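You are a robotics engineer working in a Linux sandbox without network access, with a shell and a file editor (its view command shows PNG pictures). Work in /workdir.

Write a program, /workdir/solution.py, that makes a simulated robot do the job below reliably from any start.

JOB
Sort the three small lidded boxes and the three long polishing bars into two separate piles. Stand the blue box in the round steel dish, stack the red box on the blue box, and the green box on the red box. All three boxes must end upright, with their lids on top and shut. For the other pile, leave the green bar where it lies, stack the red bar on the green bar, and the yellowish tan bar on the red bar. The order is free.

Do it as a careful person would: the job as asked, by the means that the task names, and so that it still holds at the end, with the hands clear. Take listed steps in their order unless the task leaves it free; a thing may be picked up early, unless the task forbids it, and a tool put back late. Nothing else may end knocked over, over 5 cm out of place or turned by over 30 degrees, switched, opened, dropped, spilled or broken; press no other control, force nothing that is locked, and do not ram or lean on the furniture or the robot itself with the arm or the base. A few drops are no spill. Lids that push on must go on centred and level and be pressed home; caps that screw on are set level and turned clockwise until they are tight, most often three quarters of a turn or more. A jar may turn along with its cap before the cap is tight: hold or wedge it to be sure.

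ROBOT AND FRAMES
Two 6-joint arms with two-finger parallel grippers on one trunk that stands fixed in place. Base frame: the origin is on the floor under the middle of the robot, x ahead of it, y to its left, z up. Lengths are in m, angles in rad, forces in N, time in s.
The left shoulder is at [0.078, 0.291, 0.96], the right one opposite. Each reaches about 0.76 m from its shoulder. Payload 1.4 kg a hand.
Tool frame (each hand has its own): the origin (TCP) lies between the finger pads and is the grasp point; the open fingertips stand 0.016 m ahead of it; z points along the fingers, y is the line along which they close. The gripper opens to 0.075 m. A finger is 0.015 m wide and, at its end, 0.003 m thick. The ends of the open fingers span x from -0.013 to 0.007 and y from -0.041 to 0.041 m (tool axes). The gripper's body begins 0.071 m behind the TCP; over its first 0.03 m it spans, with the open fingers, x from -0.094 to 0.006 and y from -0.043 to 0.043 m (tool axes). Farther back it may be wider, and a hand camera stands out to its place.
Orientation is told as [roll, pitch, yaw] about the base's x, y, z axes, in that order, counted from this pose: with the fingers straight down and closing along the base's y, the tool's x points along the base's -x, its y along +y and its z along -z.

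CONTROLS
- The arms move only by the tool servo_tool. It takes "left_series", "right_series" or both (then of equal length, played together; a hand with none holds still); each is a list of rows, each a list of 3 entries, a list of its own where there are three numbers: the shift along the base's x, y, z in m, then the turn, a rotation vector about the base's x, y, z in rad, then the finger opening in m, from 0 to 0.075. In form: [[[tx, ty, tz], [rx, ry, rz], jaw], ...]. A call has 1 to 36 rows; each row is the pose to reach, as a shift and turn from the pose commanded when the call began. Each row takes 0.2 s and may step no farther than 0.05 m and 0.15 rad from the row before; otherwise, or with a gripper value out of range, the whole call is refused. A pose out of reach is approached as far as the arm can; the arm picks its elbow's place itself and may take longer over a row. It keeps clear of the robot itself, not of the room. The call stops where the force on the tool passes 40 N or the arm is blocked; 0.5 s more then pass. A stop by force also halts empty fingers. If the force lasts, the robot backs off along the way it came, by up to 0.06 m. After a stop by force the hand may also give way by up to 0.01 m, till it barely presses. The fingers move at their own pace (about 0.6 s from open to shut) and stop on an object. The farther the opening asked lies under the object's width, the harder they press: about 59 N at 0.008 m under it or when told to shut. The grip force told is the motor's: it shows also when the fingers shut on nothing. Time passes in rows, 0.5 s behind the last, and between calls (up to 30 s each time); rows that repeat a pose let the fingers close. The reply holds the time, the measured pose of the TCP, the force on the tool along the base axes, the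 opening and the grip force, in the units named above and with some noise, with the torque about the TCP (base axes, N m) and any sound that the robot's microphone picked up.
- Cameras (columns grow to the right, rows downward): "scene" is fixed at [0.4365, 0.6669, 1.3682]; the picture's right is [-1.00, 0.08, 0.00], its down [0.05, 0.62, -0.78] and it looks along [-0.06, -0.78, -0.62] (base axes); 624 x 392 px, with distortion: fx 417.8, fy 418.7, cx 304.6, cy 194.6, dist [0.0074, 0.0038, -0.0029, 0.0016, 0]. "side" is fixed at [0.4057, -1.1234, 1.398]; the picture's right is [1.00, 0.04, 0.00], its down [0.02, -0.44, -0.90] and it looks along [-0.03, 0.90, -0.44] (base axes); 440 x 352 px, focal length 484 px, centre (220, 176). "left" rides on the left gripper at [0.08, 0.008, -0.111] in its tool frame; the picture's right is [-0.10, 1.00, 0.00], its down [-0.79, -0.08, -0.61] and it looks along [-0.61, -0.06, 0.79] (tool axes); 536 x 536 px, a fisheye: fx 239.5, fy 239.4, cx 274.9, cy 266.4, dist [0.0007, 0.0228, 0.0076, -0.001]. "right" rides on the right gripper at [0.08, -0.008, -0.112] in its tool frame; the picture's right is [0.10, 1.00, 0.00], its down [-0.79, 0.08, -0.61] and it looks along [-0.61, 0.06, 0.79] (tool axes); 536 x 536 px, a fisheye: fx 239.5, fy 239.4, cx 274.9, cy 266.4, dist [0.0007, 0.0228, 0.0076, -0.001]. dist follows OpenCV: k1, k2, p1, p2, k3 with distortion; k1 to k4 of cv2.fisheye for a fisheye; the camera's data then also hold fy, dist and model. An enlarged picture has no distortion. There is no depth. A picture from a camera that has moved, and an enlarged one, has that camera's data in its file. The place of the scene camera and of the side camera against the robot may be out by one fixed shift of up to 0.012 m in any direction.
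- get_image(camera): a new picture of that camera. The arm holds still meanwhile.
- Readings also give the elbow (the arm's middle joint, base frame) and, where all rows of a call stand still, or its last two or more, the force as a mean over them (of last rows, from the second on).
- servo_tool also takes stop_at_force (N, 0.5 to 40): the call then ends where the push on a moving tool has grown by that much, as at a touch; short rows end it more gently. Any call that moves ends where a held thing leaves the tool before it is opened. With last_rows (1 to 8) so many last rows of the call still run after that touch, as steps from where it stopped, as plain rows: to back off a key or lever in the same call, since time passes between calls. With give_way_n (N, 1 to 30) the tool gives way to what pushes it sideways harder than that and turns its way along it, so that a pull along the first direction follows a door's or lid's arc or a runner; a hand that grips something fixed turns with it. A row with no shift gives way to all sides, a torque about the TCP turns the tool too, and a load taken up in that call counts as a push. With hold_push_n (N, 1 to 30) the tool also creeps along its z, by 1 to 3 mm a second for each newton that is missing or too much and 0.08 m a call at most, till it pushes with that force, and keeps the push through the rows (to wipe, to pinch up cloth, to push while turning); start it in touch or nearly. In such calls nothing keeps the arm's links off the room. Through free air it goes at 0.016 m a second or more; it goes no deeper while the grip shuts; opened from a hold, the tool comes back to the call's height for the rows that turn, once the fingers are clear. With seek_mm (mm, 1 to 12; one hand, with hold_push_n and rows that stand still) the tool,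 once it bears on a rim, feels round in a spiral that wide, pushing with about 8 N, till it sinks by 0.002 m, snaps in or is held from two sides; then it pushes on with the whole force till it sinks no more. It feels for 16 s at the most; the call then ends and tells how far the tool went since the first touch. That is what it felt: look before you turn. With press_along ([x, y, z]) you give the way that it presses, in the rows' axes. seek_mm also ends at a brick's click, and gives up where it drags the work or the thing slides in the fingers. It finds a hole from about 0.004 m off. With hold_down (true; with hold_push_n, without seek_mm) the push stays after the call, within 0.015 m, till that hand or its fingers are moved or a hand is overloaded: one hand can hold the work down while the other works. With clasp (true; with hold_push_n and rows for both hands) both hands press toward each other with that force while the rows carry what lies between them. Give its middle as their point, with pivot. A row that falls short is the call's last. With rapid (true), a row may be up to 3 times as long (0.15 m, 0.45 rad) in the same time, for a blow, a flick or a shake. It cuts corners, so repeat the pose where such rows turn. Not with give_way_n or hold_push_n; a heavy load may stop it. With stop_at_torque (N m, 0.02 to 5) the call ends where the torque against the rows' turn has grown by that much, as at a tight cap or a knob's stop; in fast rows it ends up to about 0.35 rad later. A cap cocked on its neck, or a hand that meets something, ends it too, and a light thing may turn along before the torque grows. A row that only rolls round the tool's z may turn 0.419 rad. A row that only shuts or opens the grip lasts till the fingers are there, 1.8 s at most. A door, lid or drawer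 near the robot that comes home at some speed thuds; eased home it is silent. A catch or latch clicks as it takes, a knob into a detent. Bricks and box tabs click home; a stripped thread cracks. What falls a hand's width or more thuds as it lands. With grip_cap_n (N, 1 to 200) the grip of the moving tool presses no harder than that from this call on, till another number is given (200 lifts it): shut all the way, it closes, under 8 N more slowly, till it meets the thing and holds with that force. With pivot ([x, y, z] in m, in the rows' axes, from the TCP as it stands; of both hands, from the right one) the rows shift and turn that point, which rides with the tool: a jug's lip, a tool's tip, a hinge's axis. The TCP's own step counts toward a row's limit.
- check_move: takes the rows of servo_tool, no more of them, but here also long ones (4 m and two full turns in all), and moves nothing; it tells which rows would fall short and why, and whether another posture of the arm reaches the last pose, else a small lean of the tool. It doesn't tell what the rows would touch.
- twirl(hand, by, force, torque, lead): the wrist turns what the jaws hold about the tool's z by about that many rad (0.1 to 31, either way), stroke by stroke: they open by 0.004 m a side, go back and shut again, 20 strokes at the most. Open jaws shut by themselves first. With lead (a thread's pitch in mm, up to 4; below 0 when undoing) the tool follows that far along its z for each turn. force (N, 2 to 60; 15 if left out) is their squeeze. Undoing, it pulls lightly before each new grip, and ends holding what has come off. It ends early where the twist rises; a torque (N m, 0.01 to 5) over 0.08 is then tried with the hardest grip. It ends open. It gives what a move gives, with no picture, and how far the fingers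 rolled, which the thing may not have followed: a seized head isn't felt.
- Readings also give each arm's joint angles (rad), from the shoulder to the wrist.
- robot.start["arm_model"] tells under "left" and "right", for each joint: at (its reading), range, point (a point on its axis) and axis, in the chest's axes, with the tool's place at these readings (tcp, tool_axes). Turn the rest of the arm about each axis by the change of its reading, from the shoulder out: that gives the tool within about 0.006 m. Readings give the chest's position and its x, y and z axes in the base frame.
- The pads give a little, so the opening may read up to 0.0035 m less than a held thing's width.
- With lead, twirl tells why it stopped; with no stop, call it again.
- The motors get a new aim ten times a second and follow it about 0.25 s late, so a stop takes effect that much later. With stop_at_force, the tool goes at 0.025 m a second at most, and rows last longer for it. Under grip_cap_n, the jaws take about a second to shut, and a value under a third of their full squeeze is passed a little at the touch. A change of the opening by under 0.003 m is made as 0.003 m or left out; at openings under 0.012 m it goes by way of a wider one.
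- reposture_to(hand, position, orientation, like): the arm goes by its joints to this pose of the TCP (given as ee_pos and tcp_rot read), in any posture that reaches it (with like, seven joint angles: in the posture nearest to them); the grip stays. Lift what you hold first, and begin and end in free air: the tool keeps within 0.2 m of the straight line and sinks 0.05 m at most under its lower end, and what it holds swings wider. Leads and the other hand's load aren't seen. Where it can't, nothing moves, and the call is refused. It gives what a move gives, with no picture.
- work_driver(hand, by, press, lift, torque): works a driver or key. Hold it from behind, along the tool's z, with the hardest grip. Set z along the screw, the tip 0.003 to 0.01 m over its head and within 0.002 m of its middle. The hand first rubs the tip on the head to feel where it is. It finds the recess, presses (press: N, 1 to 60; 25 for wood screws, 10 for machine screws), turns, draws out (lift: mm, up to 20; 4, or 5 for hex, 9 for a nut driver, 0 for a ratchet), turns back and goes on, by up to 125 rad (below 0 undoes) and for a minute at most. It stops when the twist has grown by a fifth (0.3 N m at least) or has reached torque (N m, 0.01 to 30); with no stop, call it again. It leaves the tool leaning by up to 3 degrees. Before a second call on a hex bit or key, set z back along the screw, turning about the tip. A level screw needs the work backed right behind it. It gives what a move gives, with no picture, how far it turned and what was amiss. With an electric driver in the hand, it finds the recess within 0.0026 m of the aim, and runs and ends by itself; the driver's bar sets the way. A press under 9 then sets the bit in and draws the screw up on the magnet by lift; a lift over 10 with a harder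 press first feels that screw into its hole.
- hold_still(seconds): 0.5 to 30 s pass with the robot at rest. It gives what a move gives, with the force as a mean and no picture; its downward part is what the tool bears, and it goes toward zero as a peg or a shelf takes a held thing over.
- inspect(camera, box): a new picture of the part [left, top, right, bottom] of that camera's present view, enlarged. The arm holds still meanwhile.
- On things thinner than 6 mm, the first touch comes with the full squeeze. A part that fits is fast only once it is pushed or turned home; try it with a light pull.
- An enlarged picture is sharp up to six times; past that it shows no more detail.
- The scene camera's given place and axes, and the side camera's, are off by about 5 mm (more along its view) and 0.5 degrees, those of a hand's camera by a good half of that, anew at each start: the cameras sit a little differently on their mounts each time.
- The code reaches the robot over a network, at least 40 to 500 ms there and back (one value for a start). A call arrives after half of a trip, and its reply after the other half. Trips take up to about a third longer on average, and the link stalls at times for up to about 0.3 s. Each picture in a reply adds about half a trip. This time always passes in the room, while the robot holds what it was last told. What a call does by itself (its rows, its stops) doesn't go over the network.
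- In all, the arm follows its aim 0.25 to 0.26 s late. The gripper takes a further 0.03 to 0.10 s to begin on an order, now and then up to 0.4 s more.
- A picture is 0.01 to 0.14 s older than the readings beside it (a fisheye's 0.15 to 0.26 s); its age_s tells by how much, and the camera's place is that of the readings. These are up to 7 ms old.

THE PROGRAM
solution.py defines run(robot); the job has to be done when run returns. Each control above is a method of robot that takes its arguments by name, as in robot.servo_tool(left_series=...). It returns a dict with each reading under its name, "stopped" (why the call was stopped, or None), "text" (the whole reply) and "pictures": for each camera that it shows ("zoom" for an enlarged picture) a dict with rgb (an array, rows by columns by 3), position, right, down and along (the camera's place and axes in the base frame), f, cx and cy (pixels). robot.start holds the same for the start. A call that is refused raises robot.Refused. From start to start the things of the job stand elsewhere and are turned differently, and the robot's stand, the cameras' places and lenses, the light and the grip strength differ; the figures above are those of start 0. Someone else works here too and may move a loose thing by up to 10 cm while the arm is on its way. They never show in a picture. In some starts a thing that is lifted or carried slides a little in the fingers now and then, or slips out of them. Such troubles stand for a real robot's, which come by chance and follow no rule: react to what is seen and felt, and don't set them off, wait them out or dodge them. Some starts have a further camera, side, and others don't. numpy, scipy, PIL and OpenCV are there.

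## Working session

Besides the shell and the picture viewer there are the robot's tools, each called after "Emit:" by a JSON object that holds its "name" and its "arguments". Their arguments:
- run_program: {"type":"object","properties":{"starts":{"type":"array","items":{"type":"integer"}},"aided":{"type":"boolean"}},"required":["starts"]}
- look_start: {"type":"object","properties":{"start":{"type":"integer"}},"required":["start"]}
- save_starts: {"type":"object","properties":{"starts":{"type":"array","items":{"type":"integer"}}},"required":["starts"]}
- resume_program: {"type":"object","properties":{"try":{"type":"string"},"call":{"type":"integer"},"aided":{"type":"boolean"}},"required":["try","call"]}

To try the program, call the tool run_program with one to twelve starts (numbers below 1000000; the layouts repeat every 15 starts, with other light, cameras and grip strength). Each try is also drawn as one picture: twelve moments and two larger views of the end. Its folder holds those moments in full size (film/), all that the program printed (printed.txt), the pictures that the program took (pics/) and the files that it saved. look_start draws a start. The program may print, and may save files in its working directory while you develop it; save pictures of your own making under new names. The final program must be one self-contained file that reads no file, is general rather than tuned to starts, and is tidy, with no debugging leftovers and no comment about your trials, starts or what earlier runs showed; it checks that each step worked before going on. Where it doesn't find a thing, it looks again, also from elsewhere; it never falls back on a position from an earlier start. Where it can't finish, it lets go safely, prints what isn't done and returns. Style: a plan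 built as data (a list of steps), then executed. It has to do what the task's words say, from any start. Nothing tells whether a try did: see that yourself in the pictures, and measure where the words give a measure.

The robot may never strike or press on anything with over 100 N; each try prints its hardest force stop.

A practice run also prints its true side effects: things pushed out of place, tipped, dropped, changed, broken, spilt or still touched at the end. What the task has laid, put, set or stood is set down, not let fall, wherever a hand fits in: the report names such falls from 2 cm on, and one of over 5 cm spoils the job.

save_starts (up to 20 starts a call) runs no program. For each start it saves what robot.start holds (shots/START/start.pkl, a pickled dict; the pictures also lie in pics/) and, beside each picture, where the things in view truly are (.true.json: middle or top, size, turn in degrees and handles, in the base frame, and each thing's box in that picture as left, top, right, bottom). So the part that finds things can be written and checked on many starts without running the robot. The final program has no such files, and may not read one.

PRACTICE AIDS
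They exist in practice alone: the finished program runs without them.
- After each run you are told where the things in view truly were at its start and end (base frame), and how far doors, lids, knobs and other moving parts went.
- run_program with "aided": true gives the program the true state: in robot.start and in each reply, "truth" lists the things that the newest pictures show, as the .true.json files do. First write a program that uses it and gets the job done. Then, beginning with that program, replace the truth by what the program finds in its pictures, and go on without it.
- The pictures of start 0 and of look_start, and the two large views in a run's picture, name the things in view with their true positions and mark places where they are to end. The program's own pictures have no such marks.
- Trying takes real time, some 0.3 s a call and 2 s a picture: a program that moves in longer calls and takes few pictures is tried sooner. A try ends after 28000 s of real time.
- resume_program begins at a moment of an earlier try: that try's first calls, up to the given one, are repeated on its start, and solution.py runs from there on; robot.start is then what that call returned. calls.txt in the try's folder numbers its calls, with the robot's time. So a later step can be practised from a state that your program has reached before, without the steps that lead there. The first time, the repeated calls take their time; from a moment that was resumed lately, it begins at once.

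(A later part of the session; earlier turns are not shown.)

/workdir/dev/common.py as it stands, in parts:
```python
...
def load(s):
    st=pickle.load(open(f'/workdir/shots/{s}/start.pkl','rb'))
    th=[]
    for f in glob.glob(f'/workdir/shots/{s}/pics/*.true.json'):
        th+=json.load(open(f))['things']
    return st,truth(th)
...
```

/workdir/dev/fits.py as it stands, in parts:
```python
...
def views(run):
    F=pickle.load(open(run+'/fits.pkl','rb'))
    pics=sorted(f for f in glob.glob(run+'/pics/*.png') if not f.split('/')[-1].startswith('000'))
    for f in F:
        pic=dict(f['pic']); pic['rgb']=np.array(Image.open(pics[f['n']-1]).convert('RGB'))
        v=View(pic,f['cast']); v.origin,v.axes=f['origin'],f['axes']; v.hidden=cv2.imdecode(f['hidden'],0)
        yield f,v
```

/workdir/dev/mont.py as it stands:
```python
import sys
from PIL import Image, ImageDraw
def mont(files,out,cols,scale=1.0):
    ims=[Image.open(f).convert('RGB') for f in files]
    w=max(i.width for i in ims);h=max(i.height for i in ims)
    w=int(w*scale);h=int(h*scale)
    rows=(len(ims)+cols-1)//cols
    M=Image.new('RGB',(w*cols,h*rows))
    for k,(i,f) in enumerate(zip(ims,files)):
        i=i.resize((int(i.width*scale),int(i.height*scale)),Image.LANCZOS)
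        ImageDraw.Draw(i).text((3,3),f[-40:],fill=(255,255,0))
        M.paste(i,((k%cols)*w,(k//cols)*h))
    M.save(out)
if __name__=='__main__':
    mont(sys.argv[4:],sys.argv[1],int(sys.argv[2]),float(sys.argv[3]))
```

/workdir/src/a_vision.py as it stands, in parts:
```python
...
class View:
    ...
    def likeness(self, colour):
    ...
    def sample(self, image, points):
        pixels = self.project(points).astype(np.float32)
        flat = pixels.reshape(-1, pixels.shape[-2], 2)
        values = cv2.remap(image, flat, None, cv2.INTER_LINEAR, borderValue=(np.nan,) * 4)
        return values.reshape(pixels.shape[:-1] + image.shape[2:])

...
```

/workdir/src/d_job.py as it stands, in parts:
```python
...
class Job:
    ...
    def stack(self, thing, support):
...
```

```bash
cd /workdir; cat src/d_job.py; cat src/z_dev.py
```

```text
# ---------------------------------------------------------------- finding things in pictures

WORK_AREA = (0.18, 0.74, -0.54, 0.52)      # least and greatest x and y of the bench within reach


def edge_map(thing):
    return "bright" if thing.shape is DISH else thing.colour


def around(place, reach):
    x, y = place[:2, 3]
    return x - reach, x + reach, y - reach, y + reach


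def apart(a, b):
    """The distance between two poses, seen from above."""
    return np.linalg.norm(a[:2, 3] - b[:2, 3])


def candidates(view, thing, area):
    """Where the picture shows a thing like this one standing at its level: (score, fitted pose, level pose), best first."""
    shape = thing.shape
    rotations = [turn(a * UP) for a in np.arange(0, shape.period, 0.2)]
    found = []
    for _, guess in search(view, thing.colour, shape.cloud, rotations, thing.level, area, 0.008 if shape is DISH else 0.005)[:5]:
        seen, quality, share = fit(view, edge_map(thing), shape.cloud, guess, [0.01, 0.01, 0.005, 0.03, 0.03, 0.2])
        filled = match(view, view.likeness(thing.colour), *(p[None] for p in probes(view, apply(seen, shape.cloud))))[0]
        filled = ramp(filled, 0.05, 0.4) if shape is DISH else filled
        found.append((filled * quality * ramp(share, 0.1, 0.4), seen, guess))
    return sorted(found, key=lambda item: -item[0])


def clasp_evidence(view, box):
    """Above 0 if the box's brass shows on its x sides or is missing on its y sides, below 0 the other way round."""
    patch = np.stack(np.meshgrid(0.028, np.linspace(-0.005, 0.005, 9), np.linspace(-0.008, 0.01, 19)), -1)[:, 0]
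    evidence = 0.0
    for quarter in range(4):
        side = box.pose @ pose(rotation=turn(quarter * np.pi / 2 * UP))
        facing = unit(view.origin - apply(side, patch[4, 9])) @ side[:3, 0]
        brass = view.sample(view.likeness("brass"), apply(side, patch))
        if facing > 0.15 and np.isfinite(brass).all():
            evidence += (-1) ** quarter * (3.0 if brass.mean(0).max() > 0.5 else -facing)
    return evidence


# ---------------------------------------------------------------- the job

THINGS = [("dish", "steel", DISH), ("blue box", "blue", BOX), ("red box", "red", BOX), ("green box", "green", BOX),
          ("green bar", "green", BAR), ("red bar", "red", BAR), ("tan bar", "yellow", BAR)]

PLAN = [
    {"stack": "red bar", "on": "green bar"},
    {"stack": "tan bar", "on": "red bar"},
    {"stack": "blue box", "on": "dish"},
    {"stack": "red box", "on": "blue box"},
    {"stack": "green box", "on": "red box"},
]

TRIES = 6              # for each step
GRIP = 0.007           # the fingers are told to close this much farther than a thing is wide


class Trouble(Exception):
    """A step did not go as planned."""


@dataclass
class Load:
    thing: Thing
    hold: np.ndarray       # the tool's pose in the thing's frame
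    first_hold: np.ndarray
    taken_at: np.ndarray   # the tool's pose when it gripped
    taken_from: Thing


class Job:
    def __init__(self, robot):
        self.robot = robot
        self.arms = [Arm(robot, "left"), Arm(robot, "right")]
        self.arm = None        # the one that is at work; the other is parked
        self.load = None
        self.things = {name: Thing(name, colour, shape) for name, colour, shape in THINGS}

    @property
    def standing(self):
        return [t for t in self.things.values() if t.pose is not None and not (self.load and t is self.load.thing)]

    def bears(self, thing):
        return any(other.on is thing for other in self.standing)

    def forget(self, thing):
        for other in self.things.values():
            if other.on is thing:
                self.forget(other)
        thing.pose, thing.on, thing.clasp, thing.measured = None, None, 0.0, False

    # ---- seeing

    def overviews(self):
        """Pictures of the bench: from the fixed cameras with the arms parked, then from the hands at several places."""
        self.use(None)
        corners = np.array(list(itertools.product(WORK_AREA[:2], WORK_AREA[2:], (BENCH_Z, BENCH_Z + 0.05))))
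        for camera in ("scene", "side"):
            whole = self.robot.start["pictures"].get(camera)
            if whole is not None:
                picture = self.robot.inspect(camera=camera, box=View(whole).frame(corners, 0))["pictures"]["zoom"]
                yield View(picture, colour_cast(whole))
        for y in (0.3, 0.1, -0.1, -0.3):
            self.look_down_on(pose((0.5, y, BENCH_Z + 0.12)))
            yield self.whole_view()

    def survey(self):
        """Finds roughly where the things stand that are not known."""
        for view in self.overviews():
            for thing in self.things.values():
                if thing.pose is None:
                    taken = thing.mistaken + [t.pose for t in self.standing if t.colour == thing.colour]
                    found = [c for c in candidates(view, thing, WORK_AREA) if all(apart(c[2], p) > 0.04 for p in taken)]
                    dev_log("survey", thing.name, [(round(f[0], 2), f[1][:2, 3].round(3)) for f in found[:3]])  #DEV
                    if found and found[0][0] > 0.2:
                        thing.pose = found[0][2]
            if len(self.standing) == len(self.things):
                break

    def load_cloud(self):
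        return apply(self.arm.tool @ np.linalg.inv(self.load.hold), self.load.thing.shape.cloud)

    def whole_view(self):
        view = self.arm.look()
        self.arm.hide_in(view)
        if self.load:
            view.hide(self.load_cloud())
        return view

    def locate(self, thing):
        """Searches the hand's whole picture for the thing, measures it, and brings its neighbours up to date."""
        view = self.whole_view()
        found = candidates(view, thing, around(thing.pose, 0.16))
        dev_log("locate", thing.name, [(round(f[0], 2), f[1][:2, 3].round(3)) for f in found[:3]])  #DEV
        guesses = [seen for score, seen, _ in found[:2] if score > 0.2] + [thing.pose]
        if not any(self.measure(thing, guess) for guess in guesses):
            return False
        self.arm.posed(view)
        for other in self.standing:
            if other is not thing and not self.bears(other) and apart(other.pose, thing.pose) < 0.2:
                found = candidates(view, other, around(other.pose, 0.06 if other.measured else 0.08))
                dev_log("  neighbour", other.name, [(round(f[0], 2), f[1][:2, 3].round(3)) for f in found[:2]])  #DEV
                if found and found[0][0] > 0.45:
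                    other.put(found[0][1])
        return True

    def measure(self, thing, guess, slack=(0.01, 0.01, 0.01, 0.06, 0.06, 0.15)):
        """Fits a standing thing to an enlarged picture, and corrects the hand's pose by it."""
        arm, cloud = self.arm, apply(guess, thing.shape.cloud)
        view = arm.look(np.r_[cloud, self.load_cloud()] if self.load else cloud)
        if self.load:
            self.watch_load(view)
            view.hide(self.load_cloud())
        arm.hide_in(view, cloud)
        seen, quality, share = fit(view, edge_map(thing), thing.shape.cloud, guess, slack)
        if quality < 0.55 or share < 0.15 or seen[2, 2] < np.cos(0.17) or abs(arm.sag + thing.level - seen[2, 3]) > 0.02:
            dev_log("measure failed", thing.name, quality, share, seen[2, 2], seen[2, 3] - thing.level)  #DEV
            return False
        thing.put(arm.true_up(seen, thing.level))
        thing.measured = True
        if thing.shape is BOX:
            thing.clasp += clasp_evidence(arm.posed(view), thing)
        dev_measure(arm, thing, quality, share)  #DEV
        return True

    def watch_load(self, view=None):
        """Checks by the fingers and by a picture that the load is still held well, and notes how."""
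        arm, load, thing = self.arm, self.load, self.load.thing
        if not self.gripping():
            raise Trouble(f"the {thing.name} is not between the fingers")
        view = view or arm.look(self.load_cloud())
        guess = arm.tool @ np.linalg.inv(load.hold)
        seen, quality, share = fit(view, thing.colour, thing.shape.cloud, guess, [0.005, 0.005, 0.005, 0.1, 0.1, 0.1])
        dev_hold(self, arm, guess, seen, quality, share)  #DEV
        hold = np.linalg.inv(seen) @ arm.tool
        shift, twist = difference(load.first_hold, hold)
        if quality < 0.75 or np.hypot(shift[0], shift[2]) > 0.007 or np.linalg.norm(twist) > 0.17:
            raise Trouble(f"the {thing.name} slid in the fingers")
        load.hold = hold

    def gripping(self):
        return -0.0045 < self.arm.width - 2 * self.load.thing.shape.half[1] < 0.01

    # ---- moving

    def go(self, goal, speed=0.008, tolerance=0.0015):
        """Moves straight to a pose."""
        self.checked(self.arm.settle(goal, speed, tolerance))

    def checked(self, stopped):
        if stopped:
            raise Trouble(f"the arm was stopped: {stopped}")

    def travel(self, goal, watch=True):
        """Goes up as little as will do, over to the goal and down to it, looking at the load on the way."""
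        arm = self.arm
        start, points = arm.tool, np.concatenate([*hand_parts(arm.opening), HAND_CAMERA])
        if self.load:
            hanging = self.load_cloud()[::5] - (0.012 if watch else 0.035) * UP
            points = np.r_[points, apply(np.linalg.inv(start), hanging)]
        best = (-np.inf, None)
        for height in np.arange(min(start[2, 3], goal[2, 3]), 1.08, 0.01):
            path = arm.arc(*(raised(end, max(height - end[2, 3], 0)) for end in (start, goal)), 25)
            merit = min(headroom(path, points, self.standing) - 0.02, 0) + 0.1 * min(arm.margin(path[1:-1]).min(), 0)
            if merit > best[0]:
                best = (merit, path)
            if merit >= 0:
                break
        path = best[1]
        dev_log("travel", arm.name, goal[:3, 3].round(3), "merit %.3f cruise %.3f" % (best[0], path[12][2, 3]))  #DEV
        watch = watch and self.load
        legs = np.array_split(path[1:], int(apart(start, goal) / 0.09) + 1 if watch else 1)
        if path[0][2, 3] > start[2, 3] + 0.005:
            legs.insert(0, line(start, path[0], 8)[1:])
        for leg in legs:
            self.checked(arm.follow(leg, 0.018 if self.load else 0.025))
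            if watch and leg is not legs[-1]:
                self.watch_load()
        self.go(goal, 0.012, 0.006)

    def use(self, wanted):
        """Parks all arms but this one."""
        for self.arm in self.arms:
            swing = turn(np.sign(self.arm.kinematics.foot[1]) * 1.3 * UP)
            place = pose([*(self.arm.kinematics.foot + swing @ [0.27, 0, 0])[:2], 0.97], swing @ FINGERS_DOWN)
            if self.arm is not wanted and apart(self.arm.tool, place) > 0.03:
                self.travel(place)
        self.arm = wanted

    def look_down_on(self, place):
        """Brings the nearer hand over a place."""
        self.use(min(self.arms, key=lambda arm: apart(pose(arm.kinematics.foot), place) - 0.05 * (arm is self.arm)))
        radial = place[:3, 3] - self.arm.kinematics.foot
        rotation = turn(np.arctan2(radial[1], radial[0]) * UP) @ turn([0, -0.35, 0]) @ FINGERS_DOWN
        self.travel(self.arm.within_reach(pose(place[:3, 3] + 0.1 * UP, rotation)))

    def visit(self, thing):
        self.look_down_on(thing.pose)
        if not self.locate(thing):
            self.missed(thing)

    def missed(self, thing):
        if not thing.measured:
            thing.mistaken.append(thing.pose)
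        below = thing.on
        self.forget(thing)
        if below:
            below.measured = False
        raise Trouble(f"the {thing.name} is not where it was taken to be")

    # ---- taking and setting down

    def choose(self, thing, support):
        options = grasps(self.arms, thing, support, self.standing)
        if not options:
            raise Trouble(f"no hand can take the {thing.name} to the {support.name}")

        def effort(grasp):
            twist = difference(grasp.arm.tool, thing.pose @ grasp.hold)[1]
            return grasp.cost + (0.1 * np.linalg.norm(twist) if grasp.arm is self.arm else 0.4)
        return min(options, key=effort)

    def close_in(self, thing, goal, slack):
        """Moves to a pose that depends on where the thing is, and looks again until the two agree."""
        for _ in range(3):
            self.go(goal())
            if not self.measure(thing, thing.pose, slack):
                raise Trouble(f"lost sight of the {thing.name}")
            shift, twist = difference(self.arm.tool, goal())
            dev_log("  off", (shift * 1000).round(1), np.degrees(twist).round(1))  #DEV
            if np.linalg.norm(shift) < 0.003 and np.linalg.norm(twist) < 0.06:
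                return
        if np.linalg.norm(shift) > 0.008:
            raise Trouble(f"the hand does not come to rest at the {thing.name}")

    def take(self, thing, support):
        grasp = self.choose(thing, support)
        for _ in range(4):
            self.use(grasp.arm)
            self.arm.opening = grasp.opening
            self.travel(self.arm.within_reach(raised(thing.pose @ grasp.hold, LOOKOUT)))
            if not self.locate(thing):
                self.missed(thing)
            grasp = self.choose(thing, support)
            shift, twist = difference(self.arm.tool, raised(thing.pose @ grasp.hold, LOOKOUT))
            dev_log("grasp", grasp.arm.name, "pitch %.0f cost %.2f clasp %.2f" % (np.degrees(np.arccos(-grasp.hold[2, 2])), grasp.cost, thing.clasp), shift.round(3), twist.round(2))  #DEV
            if grasp.arm is self.arm and np.linalg.norm(shift) < 0.05 and np.linalg.norm(twist) < 0.5:
                break
        else:
            raise Trouble(f"found no steady way to take the {thing.name}")
        arm, hover = self.arm, 2 * thing.shape.half[2] + 0.012
        arm.opening = grasp.opening
        self.go(raised(thing.pose @ grasp.hold, hover + 0.02), 0.015, 0.02)
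        for height in (hover, 0.0):
            self.close_in(thing, lambda: raised(thing.pose @ grasp.hold, height), (0.005, 0.005, 0.005, 0.02, 0.02, 0.05))
        hold = np.linalg.inv(thing.pose) @ arm.tool
        self.load, thing.on = Load(thing, hold, hold, arm.tool, thing.on), None
        arm.set_opening(2 * thing.shape.half[1] - GRIP)
        self.go(raised(arm.tool, 0.02), 0.006, 0.02)
        self.watch_load()
        off_centre = np.linalg.inv(self.load.hold)[1, 3]       # a held thing is midway between the fingers
        arm.camera[1, 3] -= off_centre
        self.load.hold = self.load.first_hold = self.load.hold @ pose((0, off_centre, 0))

    def set_down(self, support):
        arm, load, thing = self.arm, self.load, self.load.thing
        opening = 2 * thing.shape.half[1] + 0.012
        rim = max(2 * support.shape.half[2] - support.shape.seat, 0)
        for _ in range(3):
            place, cost = best_goal(arm, load.hold, opening, thing, support, self.standing)
            if not np.isfinite(cost):
                raise Trouble(f"the {thing.name} cannot be set on the {support.name} as it is held")
            relative, before = np.linalg.inv(support.pose) @ place, support.pose
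            lookout = raised(place @ load.hold, rim + 0.038)
            if thing.shape is BAR:
                lookout = pose(0.045 * lookout[:3, 1] * np.sign((arm.tool - lookout)[:3, 3] @ lookout[:3, 1])) @ lookout
            self.travel(arm.within_reach(lookout))
            if not self.locate(support):
                self.missed(support)
            if apart(before, support.pose) < 0.015 and abs(wrapped(difference(before, support.pose)[1][2])) < 0.15:
                break

        def goal(height):
            return raised(support.pose @ relative @ load.hold, height)
        self.go(goal(rim + 0.03), 0.012, 0.02)
        self.close_in(support, lambda: goal(rim + 0.012), (0.004, 0.004, 0.004, 0.01, 0.01, 0.02))
        self.lower(goal(0))
        thing.pose, thing.on = support.pose @ relative, support
        self.let_go(opening)
        if not (self.measure(thing, thing.pose) or self.locate(thing)):
            self.missed(thing)
        dev_log("placed", thing.name, ((thing.pose - support.pose)[:3, 3] * 1000).round(1))  #DEV

    def lower(self, end):
        """Goes down to a pose and on, until what the hand holds bears on something."""
        aim = raised(end, -0.004)
        for _ in range(4):
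            self.checked(self.arm.move(aim, 0.004))
            dev_touch(self, self.arm, end, (aim - end)[2, 3])  #DEV
            if self.arm.tool[2, 3] > aim[2, 3] + 0.002:
                return
            aim = raised(self.arm.tool, -0.004)

    def let_go(self, opening):
        self.arm.set_opening(opening)
        self.load = None
        self.go(raised(self.arm.tool, 0.045), 0.008, 0.02)
        self.go(self.arm.within_reach(raised(self.arm.tool, 0.02)), 0.012, 0.02)

    def put_back(self):
        """Sets the load down where it was taken from, however it hangs in the fingers."""
        load, thing = self.load, self.load.thing
        if apart(self.arm.tool, load.taken_at) > 0.01:
            self.travel(self.arm.within_reach(raised(load.taken_at, 0.06)), watch=False)
            self.go(raised(load.taken_at, 0.05), 0.008, 0.003)
        self.checked(self.arm.move(raised(load.taken_at, 0.002), 0.004))
        thing.on = load.taken_from
        self.let_go(0.075)

    def recover(self):
        """Frees the hand after a step went wrong."""
        if self.load and self.gripping():
            try:
                self.put_back()
            except Trouble as trouble:
                print(f"While putting it back, {trouble}.")
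        if self.load:
            lost, self.load = self.load.thing, None
            self.arm.set_opening(0.075)
            self.forget(lost)
            for thing in self.standing:
                thing.measured = False

    # ---- the steps

    def is_done(self, thing, support):
        if thing.on is not support:
            return False
        offset = apply(np.linalg.inv(support.pose), thing.pose[:3, 3])[:2]
        return np.all(np.abs(offset) < np.minimum(0.45 * support.shape.half[:2], 0.016))

    def stack(self, thing, support):
        if thing.pose is None or support.pose is None:
            self.survey()
        for one in (thing, support):
            if one.pose is None:
                one.mistaken.clear()
                raise Trouble(f"the {one.name} is nowhere to be seen")
        if not support.measured:
            self.visit(support)
        self.take(thing, support)
        self.set_down(support)


def run(robot):
    dev_start(robot)  #DEV
    job = Job(robot)
    steps = [(job.things[step["stack"]], job.things[step["on"]]) for step in PLAN]
    tries = dict.fromkeys(steps, 0)

    def open_steps():
        return [step for step in steps if not job.is_done(*step)]

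    while True:
        unplaced = [thing for thing, _ in open_steps()]
        due = [step for step in open_steps() if step[1] not in unplaced and tries[step] < TRIES]
        if not due:
            break
        step = due[0]
        tries[step] += 1
        try:
            job.stack(*step)
        except Trouble as trouble:
            print(f"Stacking the {step[0].name}: {trouble}.")
            dev_log("TROUBLE", trouble)  #DEV
            job.recover()
    job.use(None)
    for thing, support in open_steps():
        print(f"Not done: the {thing.name} is not on the {support.name}.")
    dev_end()  #DEV


# ---- development only
import pickle, time
DEV = dict(n=0, fits=[], truth={}, clock=0, quiet=True, lines=[])

def dev_truth(th):
    T = {}
    for t in th or []:
        n = t['name']
        if n.endswith('bar'):
            T[('green' if 'green' in n else 'red' if 'red' in n else 'tan') + ' bar'] = (np.array(t['centre']), t['yaw'] + 90, t['tilt'])
        elif n == 'steel parts dish': T['dish'] = (np.array(t['centre']), 0, t['tilt'])
        elif n.endswith('box lid'):
            bs = [b for b in th if b['name'] == 'ring box']
            if not bs: continue
            b = min(bs, key=lambda b: np.linalg.norm(np.array(b['centre']) + [0, 0, .021] - t['centre']))
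            if np.linalg.norm(np.array(b['centre']) - t['centre']) > 0.05: continue
            T[n.split()[0] + ' box'] = ((np.array(t['centre']) * 22 + np.array(b['centre']) * 20) / 42, b['yaw'], b['tilt'], t.get('now'))
    return T

def dev_start(robot):
    DEV['robot'] = robot
    DEV['t0'] = time.time()
    for name in ('get_image', 'inspect'):
        def wrap(f):
            def g(**kw):
                r = f(**kw)
                DEV['truth'] = dev_truth(r.get('truth'))
                DEV['n'] += 1
                return r
            return g
        setattr(robot, name, wrap(getattr(robot, name)))

def dev_log(*a):
    line = '[%.0f #%d] ' % (DEV['clock'], DEV['n']) + ' '.join(str(x) for x in a).replace('array', '').replace('np.float64', '').replace('np.float32', '')
    DEV['lines'].append(line)
    with open('log.txt', 'a') as f: f.write(line + '\n')

def dev_call(arm, rows):
    r = arm.reading
    DEV['clock'] = r.get('clock', 0)
    with open('moves.txt', 'a') as f:
        f.write('%.1f %s rows %d last %s pos %s F %s w %.4f gf %.0f lag %s %s\n' % (DEV['clock'], arm.name, len(rows), (np.array(rows[-1][0]) * 1000).round(1), r[arm.name + '_ee_pos'], r[arm.name + '_contact_force'], arm.width, r[arm.name + '_gripper_force'], (arm.lag * 1000).round(), r['stopped'] or ''))
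    extra = [l for l in r['text'].splitlines() if any(k in l.lower() for k in ('sound', 'thud', 'click', 'short', 'stopped', 'left the'))]
    if extra or r['stopped']: dev_log('  !', r['stopped'], extra)

def dev_fit(view, colour, cloud, guess, slack, now, points, outward, error, good, seen, rest):
    if view.picture.get('dist') is not None or 'robot' not in DEV: return
    im = np.ascontiguousarray(view.picture['rgb']).copy()
    im[view.hidden > 0] = im[view.hidden > 0] // 2 + np.array([40, 0, 40], np.uint8)
    for p, q, g, s in zip(view.project(points), view.project(points + error[:, None] * outward), good, seen):
        cv2.circle(im, tuple(int(v) for v in p.round()), 1, (255, 255, 255), -1)
        if s: cv2.circle(im, tuple(int(v) for v in q.round()), 2, (0, 255, 0) if g else (255, 0, 255), 1)
    name = 'fit_%03d_%d_%s' % (DEV['n'], len(DEV['fits']), colour)
    cv2.imwrite(name + '.jpg', im[..., ::-1], [cv2.IMWRITE_JPEG_QUALITY, 80])
    pic = {k: v for k, v in view.picture.items() if k != 'rgb'}
    DEV['fits'].append(dict(name=name, n=DEV['n'], pic=pic, origin=view.origin, axes=view.axes, cast=view.cast, hidden=cv2.imencode('.png', view.hidden)[1], colour=colour, cloud=cloud, guess=guess, slack=slack, now=now, truth=DEV['truth']))

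def dev_measure(arm, thing, quality, share):
    t = DEV['truth'].get(thing.name)
    err = '' if t is None else 'err %s yaw %.1f' % (((thing.pose[:3, 3] - t[0]) * 1000).round(1), (np.degrees(thing.yaw) - t[1] + 45) % 90 - 45)
    dev_log('measure', thing.name, thing.pose[:2, 3].round(4), 'yaw %.0f q %.2f share %.2f lean' % (np.degrees(thing.yaw), quality, share), np.degrees(turn_of(arm.lean)).round(1), 'sag %.1f' % (arm.sag * 1000), err)

def dev_hold(job, arm, guess, seen, quality, share):
    shift, twist = difference(guess, seen)
    t = DEV['truth'].get(job.load.thing.name)
    R = arm.tool[:3, :3]
    err = '' if t is None else 'err %s tilt %.1f true %s' % (((seen[:3, 3] - t[0]) * 1000).round(1), np.degrees(np.arccos(min(abs(seen[2, 2]), 1))), t[2:])
    dev_log('hold', job.load.thing.name, 'q %.2f share %.2f change(tool)' % (quality, share), (R.T @ shift * 1000).round(1), np.degrees(R.T @ twist).round(1), 'y %.1f' % (apply(np.linalg.inv(arm.tool), seen[:3, 3])[1] * 1000), err)

def dev_touch(job, arm, end, depth):
    if DEV['truth']: DEV['robot'].get_image(camera=arm.name)
    t = DEV['truth'].get(job.load.thing.name)
    dev_log('  touch', depth * 1000, ((arm.tool - end)[:3, 3] * 1000).round(1), arm.reading[arm.name + '_contact_force'], '' if t is None else (t[0].round(4), t[2]))

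def dev_end():
    pickle.dump(DEV['fits'], open('fits.pkl', 'wb'))
    DEV['robot'].inspect(camera='scene', box=[120, 90, 400, 330])
    print('clock', DEV['clock'], 'pictures', DEV['n'], 'real', round(time.time() - DEV['t0']))
```

View /workdir/start0/pics/000_scene.png

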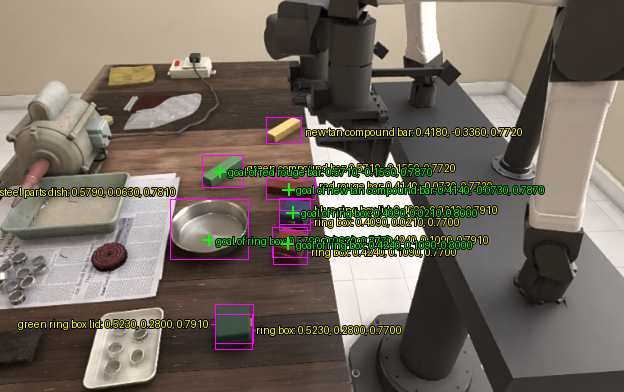

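```bash
cd /workdir; ls runs; cat dev/lg.sh; cat dev/fits.py; cat dev/t_plan.py; cat dev/common.py; cat dev/build.py; ls runs/012_start10 | head -30
```

```text
002_start0
003_start0
006_start7
007_start20
007_start3
008_start3
009_start1
010_start1
010_start12
010_start4
010_start7
011_start4
012_start10
012_start11
012_start21
012_start4
012_start7
012_start8
#!/bin/bash
# lg.sh run [before] [pattern] [max]
grep -v "neighbour" runs/$1/log.txt | grep -B${2:-6} -m${4:-4} "${3:-TROUBLE}" | cut -c1-175
import sys,time,types,pickle,glob; sys.path[:0]=['dev','src']
from common import *
from build import build
from PIL import Image
exec(build())
def views(run):
    F=pickle.load(open(run+'/fits.pkl','rb'))
    pics=sorted(f for f in glob.glob(run+'/pics/*.png') if not f.split('/')[-1].startswith('000'))
    for f in F:
        pic=dict(f['pic']); pic['rgb']=np.array(Image.open(pics[f['n']-1]).convert('RGB'))
        v=View(pic,f['cast']); v.origin,v.axes=f['origin'],f['axes']; v.hidden=cv2.imdecode(f['hidden'],0)
        yield f,v
import sys,time,types; sys.path[:0]=['dev','src']
from common import *
from build import build
exec(build())
def world(T):
    W={}
    for n,(c,yaw,_) in T.items():
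        sh={'box':BOX,'bar':BAR,'ish':DISH}[n[-3:]]
        W[n]=Thing(n,'',sh,pose(c,turn(UP*yaw)),clasp=-1.0)
    return W
BARS=[('red bar','green bar'),('tan bar','red bar')]; BOXES=[('blue box','dish'),('red box','blue box'),('green box','red box')]
if __name__=='__main__':
  for s in range(15):
    st,T=load(s); rb=types.SimpleNamespace(start=st); arms=[Arm(rb,'left'),Arm(rb,'right')]
    for order in (BARS+BOXES,):
        W=world(T); out=[]
        for a,b in order:
            t0=time.time()
            G=grasps(arms,W[a],W[b],list(W.values()))
            if not G:
                out.append(a+' NONE'); W[a].pose=goals(W[a],W[b])[0][0]; W[a].on=W[b]; continue
            g=G[0]; P,c=best_goal(g.arm,g.hold,g.opening,W[a],W[b],list(W.values()))
            pitch=np.degrees(np.arccos(-g.hold[2,2])); q=abs(g.hold[1,1])>.5
            W[a].pose=P; W[a].on=W[b]; per=np.degrees(W[b].shape.period)
            ask=(np.degrees(W[a].yaw-W[b].yaw)+per/2)%per-per/2
            out.append('%s %s p%2.0f%s a%3.0f c%.1f/%.1f'%(a,g.arm.name[0],pitch,'C' if q and 'box' in a else ' ',ask,g.cost-c,c))
        print(s,' | '.join(out), '%.1fs'%(time.time()-t0))
import json,pickle,glob,os,sys
import numpy as np, cv2
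def load(s):
    st=pickle.load(open(f'/workdir/shots/{s}/start.pkl','rb'))
    th=[]
    for f in glob.glob(f'/workdir/shots/{s}/pics/*.true.json'):
        th+=json.load(open(f))['things']
    return st,truth(th)
def truth(th):
    T={}
    for t in th:
        n=t['name']
        if n.endswith('bar'):
            T[('green' if 'green' in n else 'red' if 'red' in n else 'tan')+' bar']=(np.array(t['centre']),np.radians(t['yaw']+90),t['tilt'])
        elif n=='steel parts dish': T['dish']=(np.array(t['centre']),0,t['tilt'])
        elif n.endswith('box lid'):
            bs=[b for b in th if b['name']=='ring box']
            if not bs: continue
            b=min(bs,key=lambda b:np.linalg.norm(np.array(b['centre'])+[0,0,.021]-t['centre']))
            T[n.split()[0]+' box']=((np.array(t['centre'])*22+np.array(b['centre'])*20)/42,np.radians(b['yaw']),b['tilt'])
    return T
def project(p,X):
    X=np.atleast_2d(X)-p['position']; R=np.array([p['right'],p['down'],p['along']]); c=X@R.T
    K=np.array([[p['f'],0,p['cx']],[0,p.get('fy',p['f']),p['cy']],[0,0,1]])
    if p.get('model')=='fisheye':
        return cv2.fisheye.projectPoints(c[None],np.zeros(3),np.zeros(3),K,np.array(p['dist'],float))[0][0]
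    return cv2.projectPoints(c,np.zeros(3),np.zeros(3),K,np.array(p.get('dist',np.zeros(5)),float))[0][:,0]
import sys,glob,re
def build(dev=True):
    txt=''.join(open(f).read() for f in sorted(glob.glob('/workdir/src/[a-y]_*.py')))
    if dev:
        txt+=''.join(open(f).read() for f in sorted(glob.glob('/workdir/src/z_*.py')))
    else:
        txt=''.join(l for l in txt.splitlines(True) if '#DEV' not in l)
    return txt
if __name__=='__main__':
    open('/workdir/solution.py','w').write(build(len(sys.argv)<2))
calls.txt
film
film.png
fit_001_0_bright.jpg
fit_001_10_red.jpg
fit_001_11_red.jpg
fit_001_12_red.jpg
fit_001_13_red.jpg
fit_001_14_red.jpg
fit_001_15_green.jpg
fit_001_16_green.jpg
fit_001_17_green.jpg
fit_001_18_green.jpg
fit_001_19_green.jpg
fit_001_1_bright.jpg
fit_001_20_green.jpg
fit_001_21_green.jpg
fit_001_22_green.jpg
fit_001_23_red.jpg
fit_001_24_red.jpg
fit_001_25_red.jpg
fit_001_26_red.jpg
fit_001_27_red.jpg
fit_001_28_yellow.jpg
fit_001_2_bright.jpg
fit_001_3_bright.jpg
fit_001_4_bright.jpg
fit_001_5_blue.jpg
fit_001_6_blue.jpg
fit_001_7_blue.jpg
```

```bash
cd /workdir; grep -n "" runs/012_start10/log.txt | grep -v neighbour | sed -n '/#7[5-9]\]/,/#9[0-9]\]/p' | cut -c1-200 | head -40
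```

```text
210:[602 #75] hold blue box q 0.76 share 1.00 change(tool) [-0.8 -0.7  1.5] [0.5 1.9 1.1] y -0.7 err [ 3.8 -0.3 -0.7] tilt 2.2 true (1, 0.0)
211:[602 #75] measure dish [ 0.5821 -0.007 ] yaw 0 q 0.67 share 0.82 lean [-1.7  1.1  1.4] sag -2.1 err [2.1 3.  0. ] yaw 0.0
214:[602 #75] travel left [ 0.58  -0.002  0.86 ] merit 0.000 cruise 0.858
215:[606 #76] locate dish [((0.63), ([ 0.581, -0.009])), ((0.28), ([0.69 , 0.093])), ((0.06), ([0.622, 0.007]))]
216:[606 #77] hold blue box q 0.80 share 1.00 change(tool) [ 0.1  0.3 -0.4] [-0.4 -0.9 -0.6] y -0.4 err [ 1.5 -2.2 -1.5] tilt 0.7 true (5, 0.0)
217:[606 #77] measure dish [ 0.5803 -0.0084] yaw 0 q 0.65 share 0.82 lean [-1.4  1.7  1.1] sag -4.3 err [0.3 1.6 0. ] yaw 0.0
220:[610 #78] hold blue box q 0.78 share 1.00 change(tool) [-0.7 -0.2  1.1] [-1.  -0.6 -0.8] y -0.6 err [ 1.3 -4.1 -3.9] tilt 0.4 true (4, -0.0)
221:[610 #78] measure dish [ 0.5799 -0.0087] yaw 0 q 0.61 share 0.80 lean [-1.4  1.7  1.1] sag -4.1 err [-0.1  1.3  0. ] yaw 0.0
222:[610 #78]   off [-0.3 -0.1  0.7] [ 0.3  0.1 -1.6]
223:[615 #79]   touch -4.0000000000000036 [ 0.7  0.9 -0.4] [-0.2, 0.1, 1.7] (([ 0.5785, -0.0055,  0.799 ]), 4)
224:[621 #80] measure blue box [ 0.5803 -0.0061] yaw 31 q 0.85 share 1.00 lean [-1.8  1.   1.5] sag -1.1 err [2.3 0.9 0. ] yaw 0.8
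225:[621 #80] placed blue box [ 0.4  2.5 14. ]
226:[621 #80] travel left [0.132 0.56  0.97 ] merit 0.000 cruise 0.915
227:[635 #80] travel right [0.425 0.067 0.866] merit 0.000 cruise 0.917
228:[649 #81] locate red box [((0.98), ([0.429, 0.077]))]
229:[649 #82] measure red box [0.43   0.0784] yaw 48 q 1.00 share 1.00 lean [-1.7 -1.   0.7] sag -13.7 err [1.  6.4 0. ] yaw 2.8
232:[649 #82] grasp left pitch 40 cost 0.96 clasp -0.67 [0.001 0.013 0.01 ] [-0.    0.02 -1.52]
233:[649 #82] travel right [ 0.132 -0.56   0.97 ] merit 0.000 cruise 0.913
234:[664 #82] travel left [0.427 0.081 0.866] merit 0.000 cruise 0.918
235:[675 #83] locate red box [((0.94), ([0.429, 0.074])), ((0.01), ([0.453, 0.044]))]
236:[675 #84] measure red box [0.4302 0.0712] yaw 46 q 1.00 share 1.00 lean [-1.2  0.   1. ] sag 0.4 err [ 1.2 -0.8  0. ] yaw 0.7
239:[675 #84] grasp right pitch 40 cost 0.39 clasp 0.04 [ 0.002 -0.012  0.001] [0.01 0.01 1.54]
240:[675 #84] travel left [0.132 0.56  0.97 ] merit 0.000 cruise 0.917
241:[686 #84] travel right [0.427 0.068 0.866] merit 0.000 cruise 0.919
242:[701 #85] locate red box [((0.38), ([0.46 , 0.104])), ((0.01), ([0.471, 0.151])), ((0.0), ([0.59 , 0.151]))]
243:[701 #86] measure red box [0.4567 0.1049] yaw 48 q 0.62 share 1.00 lean [-3.  -0.8  1.8] sag -13.4 err [27.7 32.9  0. ] yaw 2.7
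246:[701 #86] grasp right pitch 40 cost 0.39 clasp 0.04 [ 0.024  0.032 -0.   ] [-0.03 -0.02  0.03]
247:[709 #87] measure failed red box 0.24166666666666667 1.0 0.999994531200159 0.0019498443060047554
248:[709 #87] TROUBLE lost sight of the red box
249:[709 #87] travel right [0.454 0.102 0.866] merit 0.000 cruise 0.857
250:[717 #88] locate red box [((0.13), ([0.525, 0.168])), ((0.13), ([0.42 , 0.134])), ((0.12), ([0.42 , 0.136]))]
251:[717 #89] measure failed red box 0.18333333333333332 1.0 0.9999581715479325 0.0022211427018428154
252:[717 #89] TROUBLE the red box is not where it was taken to be
253:[717 #89] travel right [ 0.132 -0.56   0.97 ] merit 0.000 cruise 0.916
254:[734 #90] survey red box [((0.63), ([0.425, 0.078])), ((0.6), ([0.424, 0.08 ])), ((0.08), ([0.443, 0.053]))]
```

```bash
cd /workdir; ls runs/012_start10/pics | sed -n '80,100p'; ls runs/012_start10/fit_08[5678]*; grep -n "" runs/012_start10/moves.txt | sed -n '/^[0-9]*:68[0-9]/,/^[0-9]*:71[0-9]/p' | cut -c1-200
```

```text
190_zoom.png
195_zoom.json
195_zoom.png
197_zoom.json
197_zoom.png
200_zoom.json
200_zoom.png
202_zoom.json
202_zoom.png
208_right.json
208_right.png
209_zoom.json
209_zoom.png
215_zoom.json
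215_zoom.png
234_right.json
234_right.png
235_zoom.json
235_zoom.png
242_zoom.json
242_zoom.png
runs/012_start10/fit_086_106_red.jpg
runs/012_start10/fit_087_107_red.jpg
259:681.4 left rows 25 last [-91.3 404.1  70.8] pos [0.3361, 0.4825, 0.9286] F [0.3, -0.7, -1.8] w 0.0704 gf 0 lag [-7.  8. -8.  2. -6. -2.] 
260:685.2 left rows 16 last [-205.5   76.4   35.6] pos [0.1323, 0.5586, 0.9711] F [-0.3, -3.0, -1.6] w 0.0704 gf 0 lag [ -4.  -7. -13.  11.   5.   3.] 
261:686.5 left rows 3 last [ 0.3 -1.1 -4.3] pos [0.1327, 0.5596, 0.9704] F [0.7, 0.1, 0.6] w 0.0704 gf 0 lag [-6. 12. -8.  1.  3. -1.] 
262:692.2 right rows 25 last [319.8 192.3 -75.6] pos [0.4552, -0.3644, 0.9142] F [0.7, -0.2, 0.4] w 0.0700 gf 0 lag [-11.  28. -31.  -2.  -5. -29.] 
263:697.9 right rows 25 last [-16.8 423.1 -39. ] pos [0.4385, 0.0544, 0.8742] F [-1.5, -4.1, 0.5] w 0.0700 gf 0 lag [  1.  26. -27.   4.  -4.  -8.] 
264:699.1 right rows 3 last [-4.5 21.3  7.5] pos [0.434, 0.076, 0.882] F [-3.1, -4.0, 0.7] w 0.0700 gf 0 lag [ 16.  28. -44.  13.   4.   0.] 
265:700.6 right rows 4 last [-5.  -7.1  7.7] pos [0.4297, 0.0699, 0.8793] F [0.2, 0.4, -0.9] w 0.0700 gf 0 lag [ 13.  30. -37.  20.  12.   8.] 
266:703.1 right rows 6 last [ 24.3  31.  -11.8] pos [0.4546, 0.1012, 0.8787] F [-3.9, -4.5, -0.5] w 0.0700 gf 0 lag [ 15.  10. -42.  29.  15.  -2.] 
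267:704.4 right rows 3 last [ -0.8   1.  -10. ] pos [0.4549, 0.1023, 0.8682] F [-5.1, -4.6, 0.2] w 0.0700 gf 0 lag [ 16.  31. -42.  26.  15.   3.] 
268:706.3 right rows 6 last [ -7.   -2.9 -30.5] pos [0.449, 0.1004, 0.8414] F [0.7, 0.7, 2.7] w 0.0700 gf 0 lag [ 16.  21. -29.  16.  13.  12.] 
269:707.7 right rows 4 last [11.2 -4.4  6.4] pos [0.4544, 0.0979, 0.8428] F [-5.3, -4.2, 1.6] w 0.0700 gf 0 lag [ 13.  23. -11.   5.   3.  16.] 
270:709.2 right rows 4 last [ 1.1  4.3 10.1] pos [0.4581, 0.102, 0.8516] F [1.8, 1.4, 0.5] w 0.0700 gf 0 lag [  3.  22. -28.  16.   7.  11.] 
271:710.9 right rows 3 last [ 1.5  1.6 22.3] pos [0.4569, 0.1008, 0.86] F [-0.4, 0.0, -2.5] w 0.0700 gf 0 lag [  8.  12. -17.  13.   7.   0.] 
```

```bash
cd /workdir; cd runs/012_start10; ls pics/*.png | grep -v 000_ | sed -n '81,88p'; cd ../..; P=$(ls runs/012_start10/pics/*.png | grep -v 000_ | sed -n '81p;85p;86p'); python dev/mont.py view/m85.png 2 1 $P runs/012_start10/fit_086_106_red.jpg
```

```text
pics/379_right.png
pics/380_zoom.png
pics/389_left.png
pics/390_zoom.png
pics/398_right.png
pics/399_zoom.png
pics/405_zoom.png
pics/412_right.png
```

View /workdir/view/m85.png

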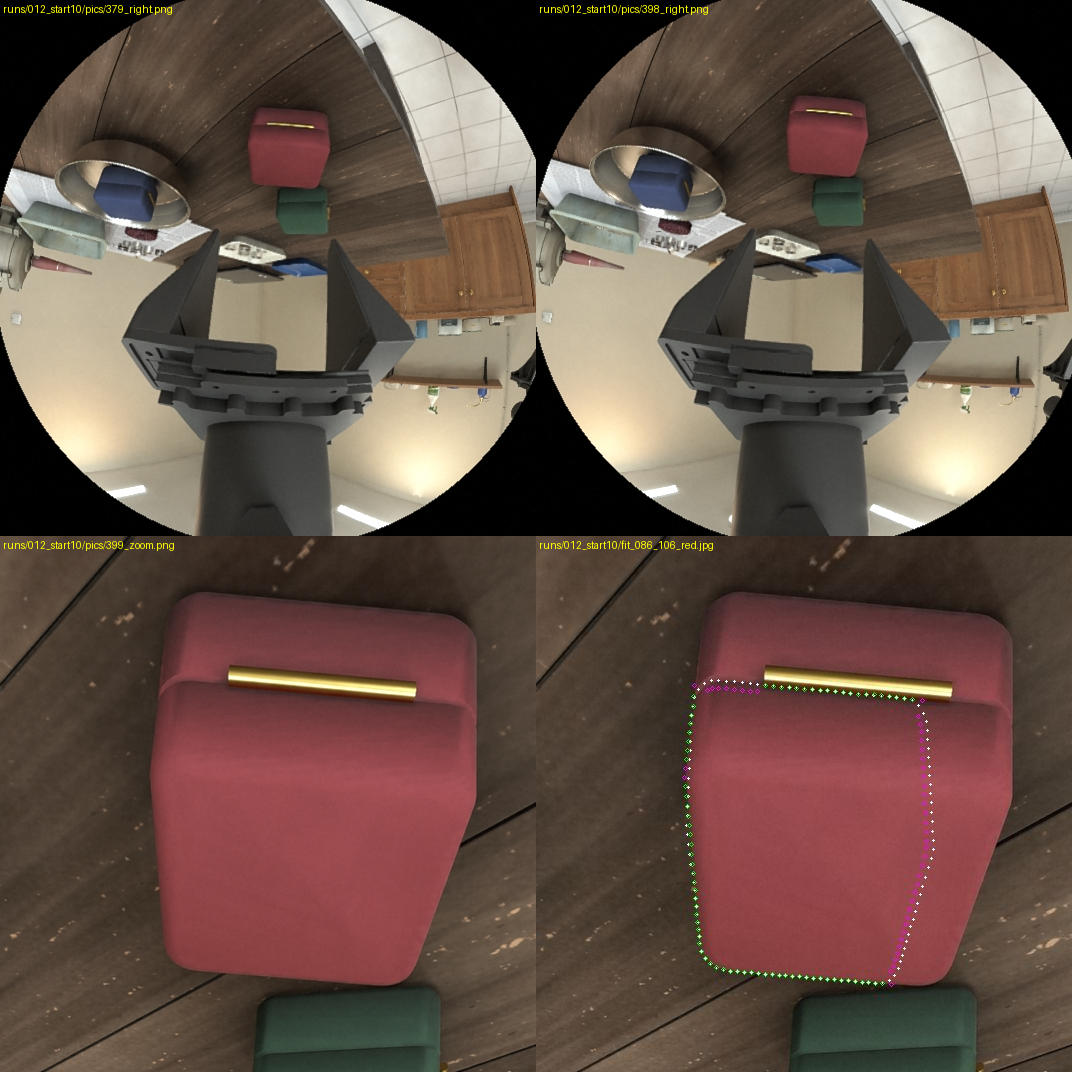

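```bash
cd /workdir; cat > dev/t85.py <<'E'
exec(open("dev/fits.py").read())
for f,v in views('runs/012_start10'):
    if f['n']==86: break
pic=json.load(open('runs/012_start10/pics/398_right.json')); pic['rgb']=np.array(Image.open('runs/012_start10/pics/398_right.png').convert('RGB'))
z=json.load(open('runs/012_start10/pics/399_zoom.json'))
print(pic.keys())
w=View(pic,f['cast'])
# same correction as used
Rz=np.array([z['right'],z['down'],z['along']])
w.origin,w.axes=f['origin'],f['axes']
print(np.array(pic['position'])-f['origin'])
xs,ys=np.arange(0.40,0.47,0.005),np.arange(0.04,0.11,0.005)
grid=np.stack([*np.meshgrid(xs,ys),np.full((len(ys),len(xs)),0.781)],-1)
print((w.sample(w.likeness('red'),grid)>0.45).astype(int))
E
python dev/t85.py; grep -h "hold" runs/01[0-2]*/log.txt | awk '{print $4,$5,$7}' | sort | awk '{k=$1" "$2; a[k]=a[k]" "$3} END{for(k in a) print k, a[k]}' | cut -c1-330; python dev/t_plan.py
```

```text
dict_keys(['position', 'right', 'down', 'along', 'f', 'cx', 'cy', 'fy', 'dist', 'model', 'age_s', 'rgb'])
[-0.01046817 -0.00791115  0.00757456]
[[0 0 0 0 0 0 0 0 0 0 0 0 0 0]
 [0 0 0 0 0 0 0 0 0 0 0 0 0 0]
 [0 0 0 0 0 0 1 1 1 0 0 0 0 0]
 [0 0 0 0 0 1 1 1 1 1 0 0 0 0]
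 [0 0 0 1 1 1 1 1 1 1 1 0 0 0]
 [0 0 1 1 1 1 0 0 1 1 1 1 1 0]
 [0 1 1 1 1 0 0 1 1 1 1 1 1 1]
 [1 1 1 1 0 0 1 1 1 1 1 1 1 1]
 [1 1 1 0 1 1 1 1 1 1 1 1 1 1]
 [1 1 0 1 1 1 1 1 1 1 1 1 1 1]
 [1 1 1 1 1 1 1 1 1 1 1 1 1 1]
 [1 1 1 1 1 1 1 1 1 1 1 1 1 1]
 [0 1 1 1 1 1 1 1 1 1 1 1 1 1]
 [0 1 1 1 1 1 1 1 1 1 1 1 1 1]
 [0 0 1 1 1 1 1 1 1 1 1 1 1 1]]
green box  0.42 0.43 0.51 0.88 0.89 0.90 0.90 0.90 0.91 0.91 0.91 0.92 0.92 0.92 0.92 0.92 0.92 0.93 0.93 0.93 0.93 0.93 0.93 0.93 0.93 0.93 0.94 0.94 0.94 0.94 0.95 0.96 0.96 0.97 0.97 0.97 0.97 1.00 1.00 1.00 1.00 1.00 1.00
blue box  0.76 0.78 0.79 0.80 0.81 0.84 0.89 0.90 0.91 0.91 0.92 0.92 0.92 0.92 0.93 0.93 0.93 0.93 0.93 0.93 0.93 0.94 0.94 0.94 0.94 0.97 0.97 0.97 0.97 0.97 0.97 0.98 0.98 1.00 1.00 1.00 1.00 1.00 1.00 1.00 1.00 1.00 1.00 1.00 1.00
red box  0.81 0.82 0.82 0.82 0.82 0.83 0.83 0.90 0.91 0.91 0.92 0.93 0.93 0.93 0.94 0.94 0.95 0.95 0.96 0.97 0.97 0.97 0.97 0.97 0.97 0.99 1.00 1.00 1.00 1.00 1.00 1.00 1.00 1.00 1.00 1.00 1.00
red bar  0.96 0.97 0.97 0.97 0.97 0.97 0.98 0.98 0.98 0.98 0.98 0.99 0.99 0.99 0.99 0.99 0.99 0.99 0.99 0.99 0.99 0.99 0.99 1.00 1.00 1.00 1.00 1.00 1.00 1.00 1.00 1.00 1.00 1.00 1.00 1.00 1.00 1.00 1.00 1.00 1.00 1.00 1.00 1.00 1.00 1.00 1.00 1.00 1.00 1.00 1.00 1.00 1.00 1.00 1.00 1.00 1.00 1.00 1.00
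tan bar  0.70 0.72 0.73 0.74 0.75 0.77 0.77 0.78 0.79 0.81 0.82 0.82 0.82 0.82 0.82 0.82 0.83 0.83 0.83 0.84 0.87 0.88 0.88 0.89 0.89 0.90 0.91 0.92 0.93 0.93 0.93 0.94 0.94 0.94 0.95 0.98 0.99 1.00 1.00 1.00 1.00 1.00 1.00 1.00 1.00 1.00 1.00 1.00 1.00 1.00 1.00
0 red bar r p25  a  0 c0.3/0.0 | tan bar r p30  a  0 c0.2/0.0 | blue box l p30  a  0 c0.2/0.0 | red box l p35  a  0 c0.4/0.0 | green box l p35  a  0 c0.2/0.1 0.1s
1 red bar r p25  a  0 c0.1/0.0 | tan bar r p25  a  0 c0.1/0.0 | blue box l p20  a  3 c0.4/0.0 | red box l p25  a  0 c0.1/0.0 | green box l p30  a  0 c0.2/0.0 0.1s
2 red bar r p10  a  0 c0.1/0.0 | tan bar r p10  a -0 c0.1/0.0 | blue box l p25  a  3 c0.1/0.0 | red box l p40  a  0 c1.0/0.0 | green box l p30  a  0 c0.2/0.0 0.1s
3 red bar r p10  a  0 c0.1/0.0 | tan bar r p20  a -0 c0.1/0.0 | blue box l p25  a -1 c0.1/0.0 | red box l p30  a  0 c0.2/0.0 | green box l p35  a  0 c0.2/0.0 0.2s
4 red bar r p40  a  0 c1.8/0.0 | tan bar r p30  a  0 c0.2/0.0 | blue box l p20  a -1 c0.1/0.0 | red box l p25  a  0 c0.1/0.0 | green box l p25  a  0 c0.1/0.0 0.1s
5 red bar r p20  a  0 c0.1/0.0 | tan bar r p20  a  0 c0.1/0.0 | blue box l p30  a  0 c0.2/0.0 | red box l p35  a  0 c0.2/0.0 | green box l p35  a  0 c0.2/0.0 0.1s
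6 red bar r p20  a -0 c0.1/0.0 | tan bar r p15  a-45 c0.1/1.5 | blue box l p10  a  0 c0.1/0.0 | red box l p10  a  0 c0.1/0.0 | green box l p10  a -0 c0.1/0.0 0.2s
7 red bar r p10  a -0 c0.1/0.0 | tan bar r p20  a  0 c0.1/0.0 | blue box l p 0  a  2 c0.0/0.2 | red box l p20  a  0 c0.1/0.0 | green box l p20  a  0 c0.1/0.0 0.2s
8 red bar r p 0  a  0 c0.6/0.2 | tan bar r p35  a  0 c0.2/0.0 | blue box l p35  a  1 c0.2/0.1 | red box l p40  a  0 c0.3/0.0 | green box l p40  a  0 c0.3/0.1 0.1s
9 red bar r p10  a  0 c0.1/0.0 | tan bar r p10  a  0 c0.1/0.0 | blue box r p 0  a  1 c0.0/0.7 | red box r p25  a  0 c0.1/0.0 | green box l p35  a  0 c0.2/0.0 0.1s
10 red bar r p 0  a  0 c0.2/0.1 | tan bar r p15  a  0 c0.1/0.0 | blue box r p35  a -3 c0.2/0.1 | red box r p40  a  0 c0.3/0.0 | green box l p40  a 15 c0.3/1.4 0.1s
11 red bar r p 0  a  0 c1.5/0.0 | tan bar r p 0  a  0 c0.0/0.0 | blue box r p30C a -1 c1.7/0.0 | red box r p30  a  0 c0.2/0.0 | green box l p35  a  0 c0.2/0.0 0.1s
12 red bar r p25  a  0 c0.1/0.0 | tan bar r p30  a  0 c0.2/0.0 | blue box r p40  a -0 c0.3/0.3 | red box l p40  a -0 c0.3/0.0 | green box l p40  a  0 c0.3/0.5 0.0s
13 red bar r p 0  a  0 c0.0/0.0 | tan bar r p10  a  0 c0.1/0.0 | blue box r p20  a -2 c0.1/0.0 | red box r p20  a  0 c1.1/0.2 | green box l p30  a  0 c0.2/0.0 0.1s
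14 red bar r p20  a  0 c0.1/0.0 | tan bar r p25  a  0 c0.1/0.0 | blue box l p20  a  1 c0.1/0.0 | red box l p25  a  0 c0.1/0.0 | green box l p30  a  0 c0.2/0.0 0.1s
```

```bash
cd /workdir; grep "hold tan bar q 0.7\|hold blue box q 0.7\|hold red box q 0.8[12]\|hold green box q 0.[45]" runs/01[0-2]*/log.txt | sed 's/log.txt:\[[0-9]* #/ /; s/\].*q / /' | awk '{print $1,$2,$3}' > /tmp/l; cat /tmp/l | tr '\n' ';'; F=""; for i in 1 2 4 8 11 13 16 19 20; do set -- $(sed -n ${i}p /tmp/l); F="$F $(ls $1fit_$(printf %03d $2)_* | sort -t_ -k4 -n | head -1)"; done; python dev/mont.py view/m_hold.png 3 0.7 $F
```

```text
runs/010_start4/ 59 0.51;runs/012_start10/ 75 0.76;runs/012_start10/ 78 0.78;runs/012_start11/ 22 0.77;runs/012_start11/ 23 0.78;runs/012_start11/ 25 0.79;runs/012_start11/ 62 0.43;runs/012_start11/ 68 0.42;runs/012_start21/ 22 0.75;runs/012_start21/ 23 0.74;runs/012_start21/ 34 0.72;runs/012_start21/ 40 0.73;runs/012_start21/ 51 0.70;runs/012_start21/ 63 0.77;runs/012_start7/ 53 0.82;runs/012_start7/ 55 0.82;runs/012_start7/ 57 0.82;runs/012_start7/ 58 0.82;runs/012_start8/ 43 0.79;runs/012_start8/ 55 0.81;
```

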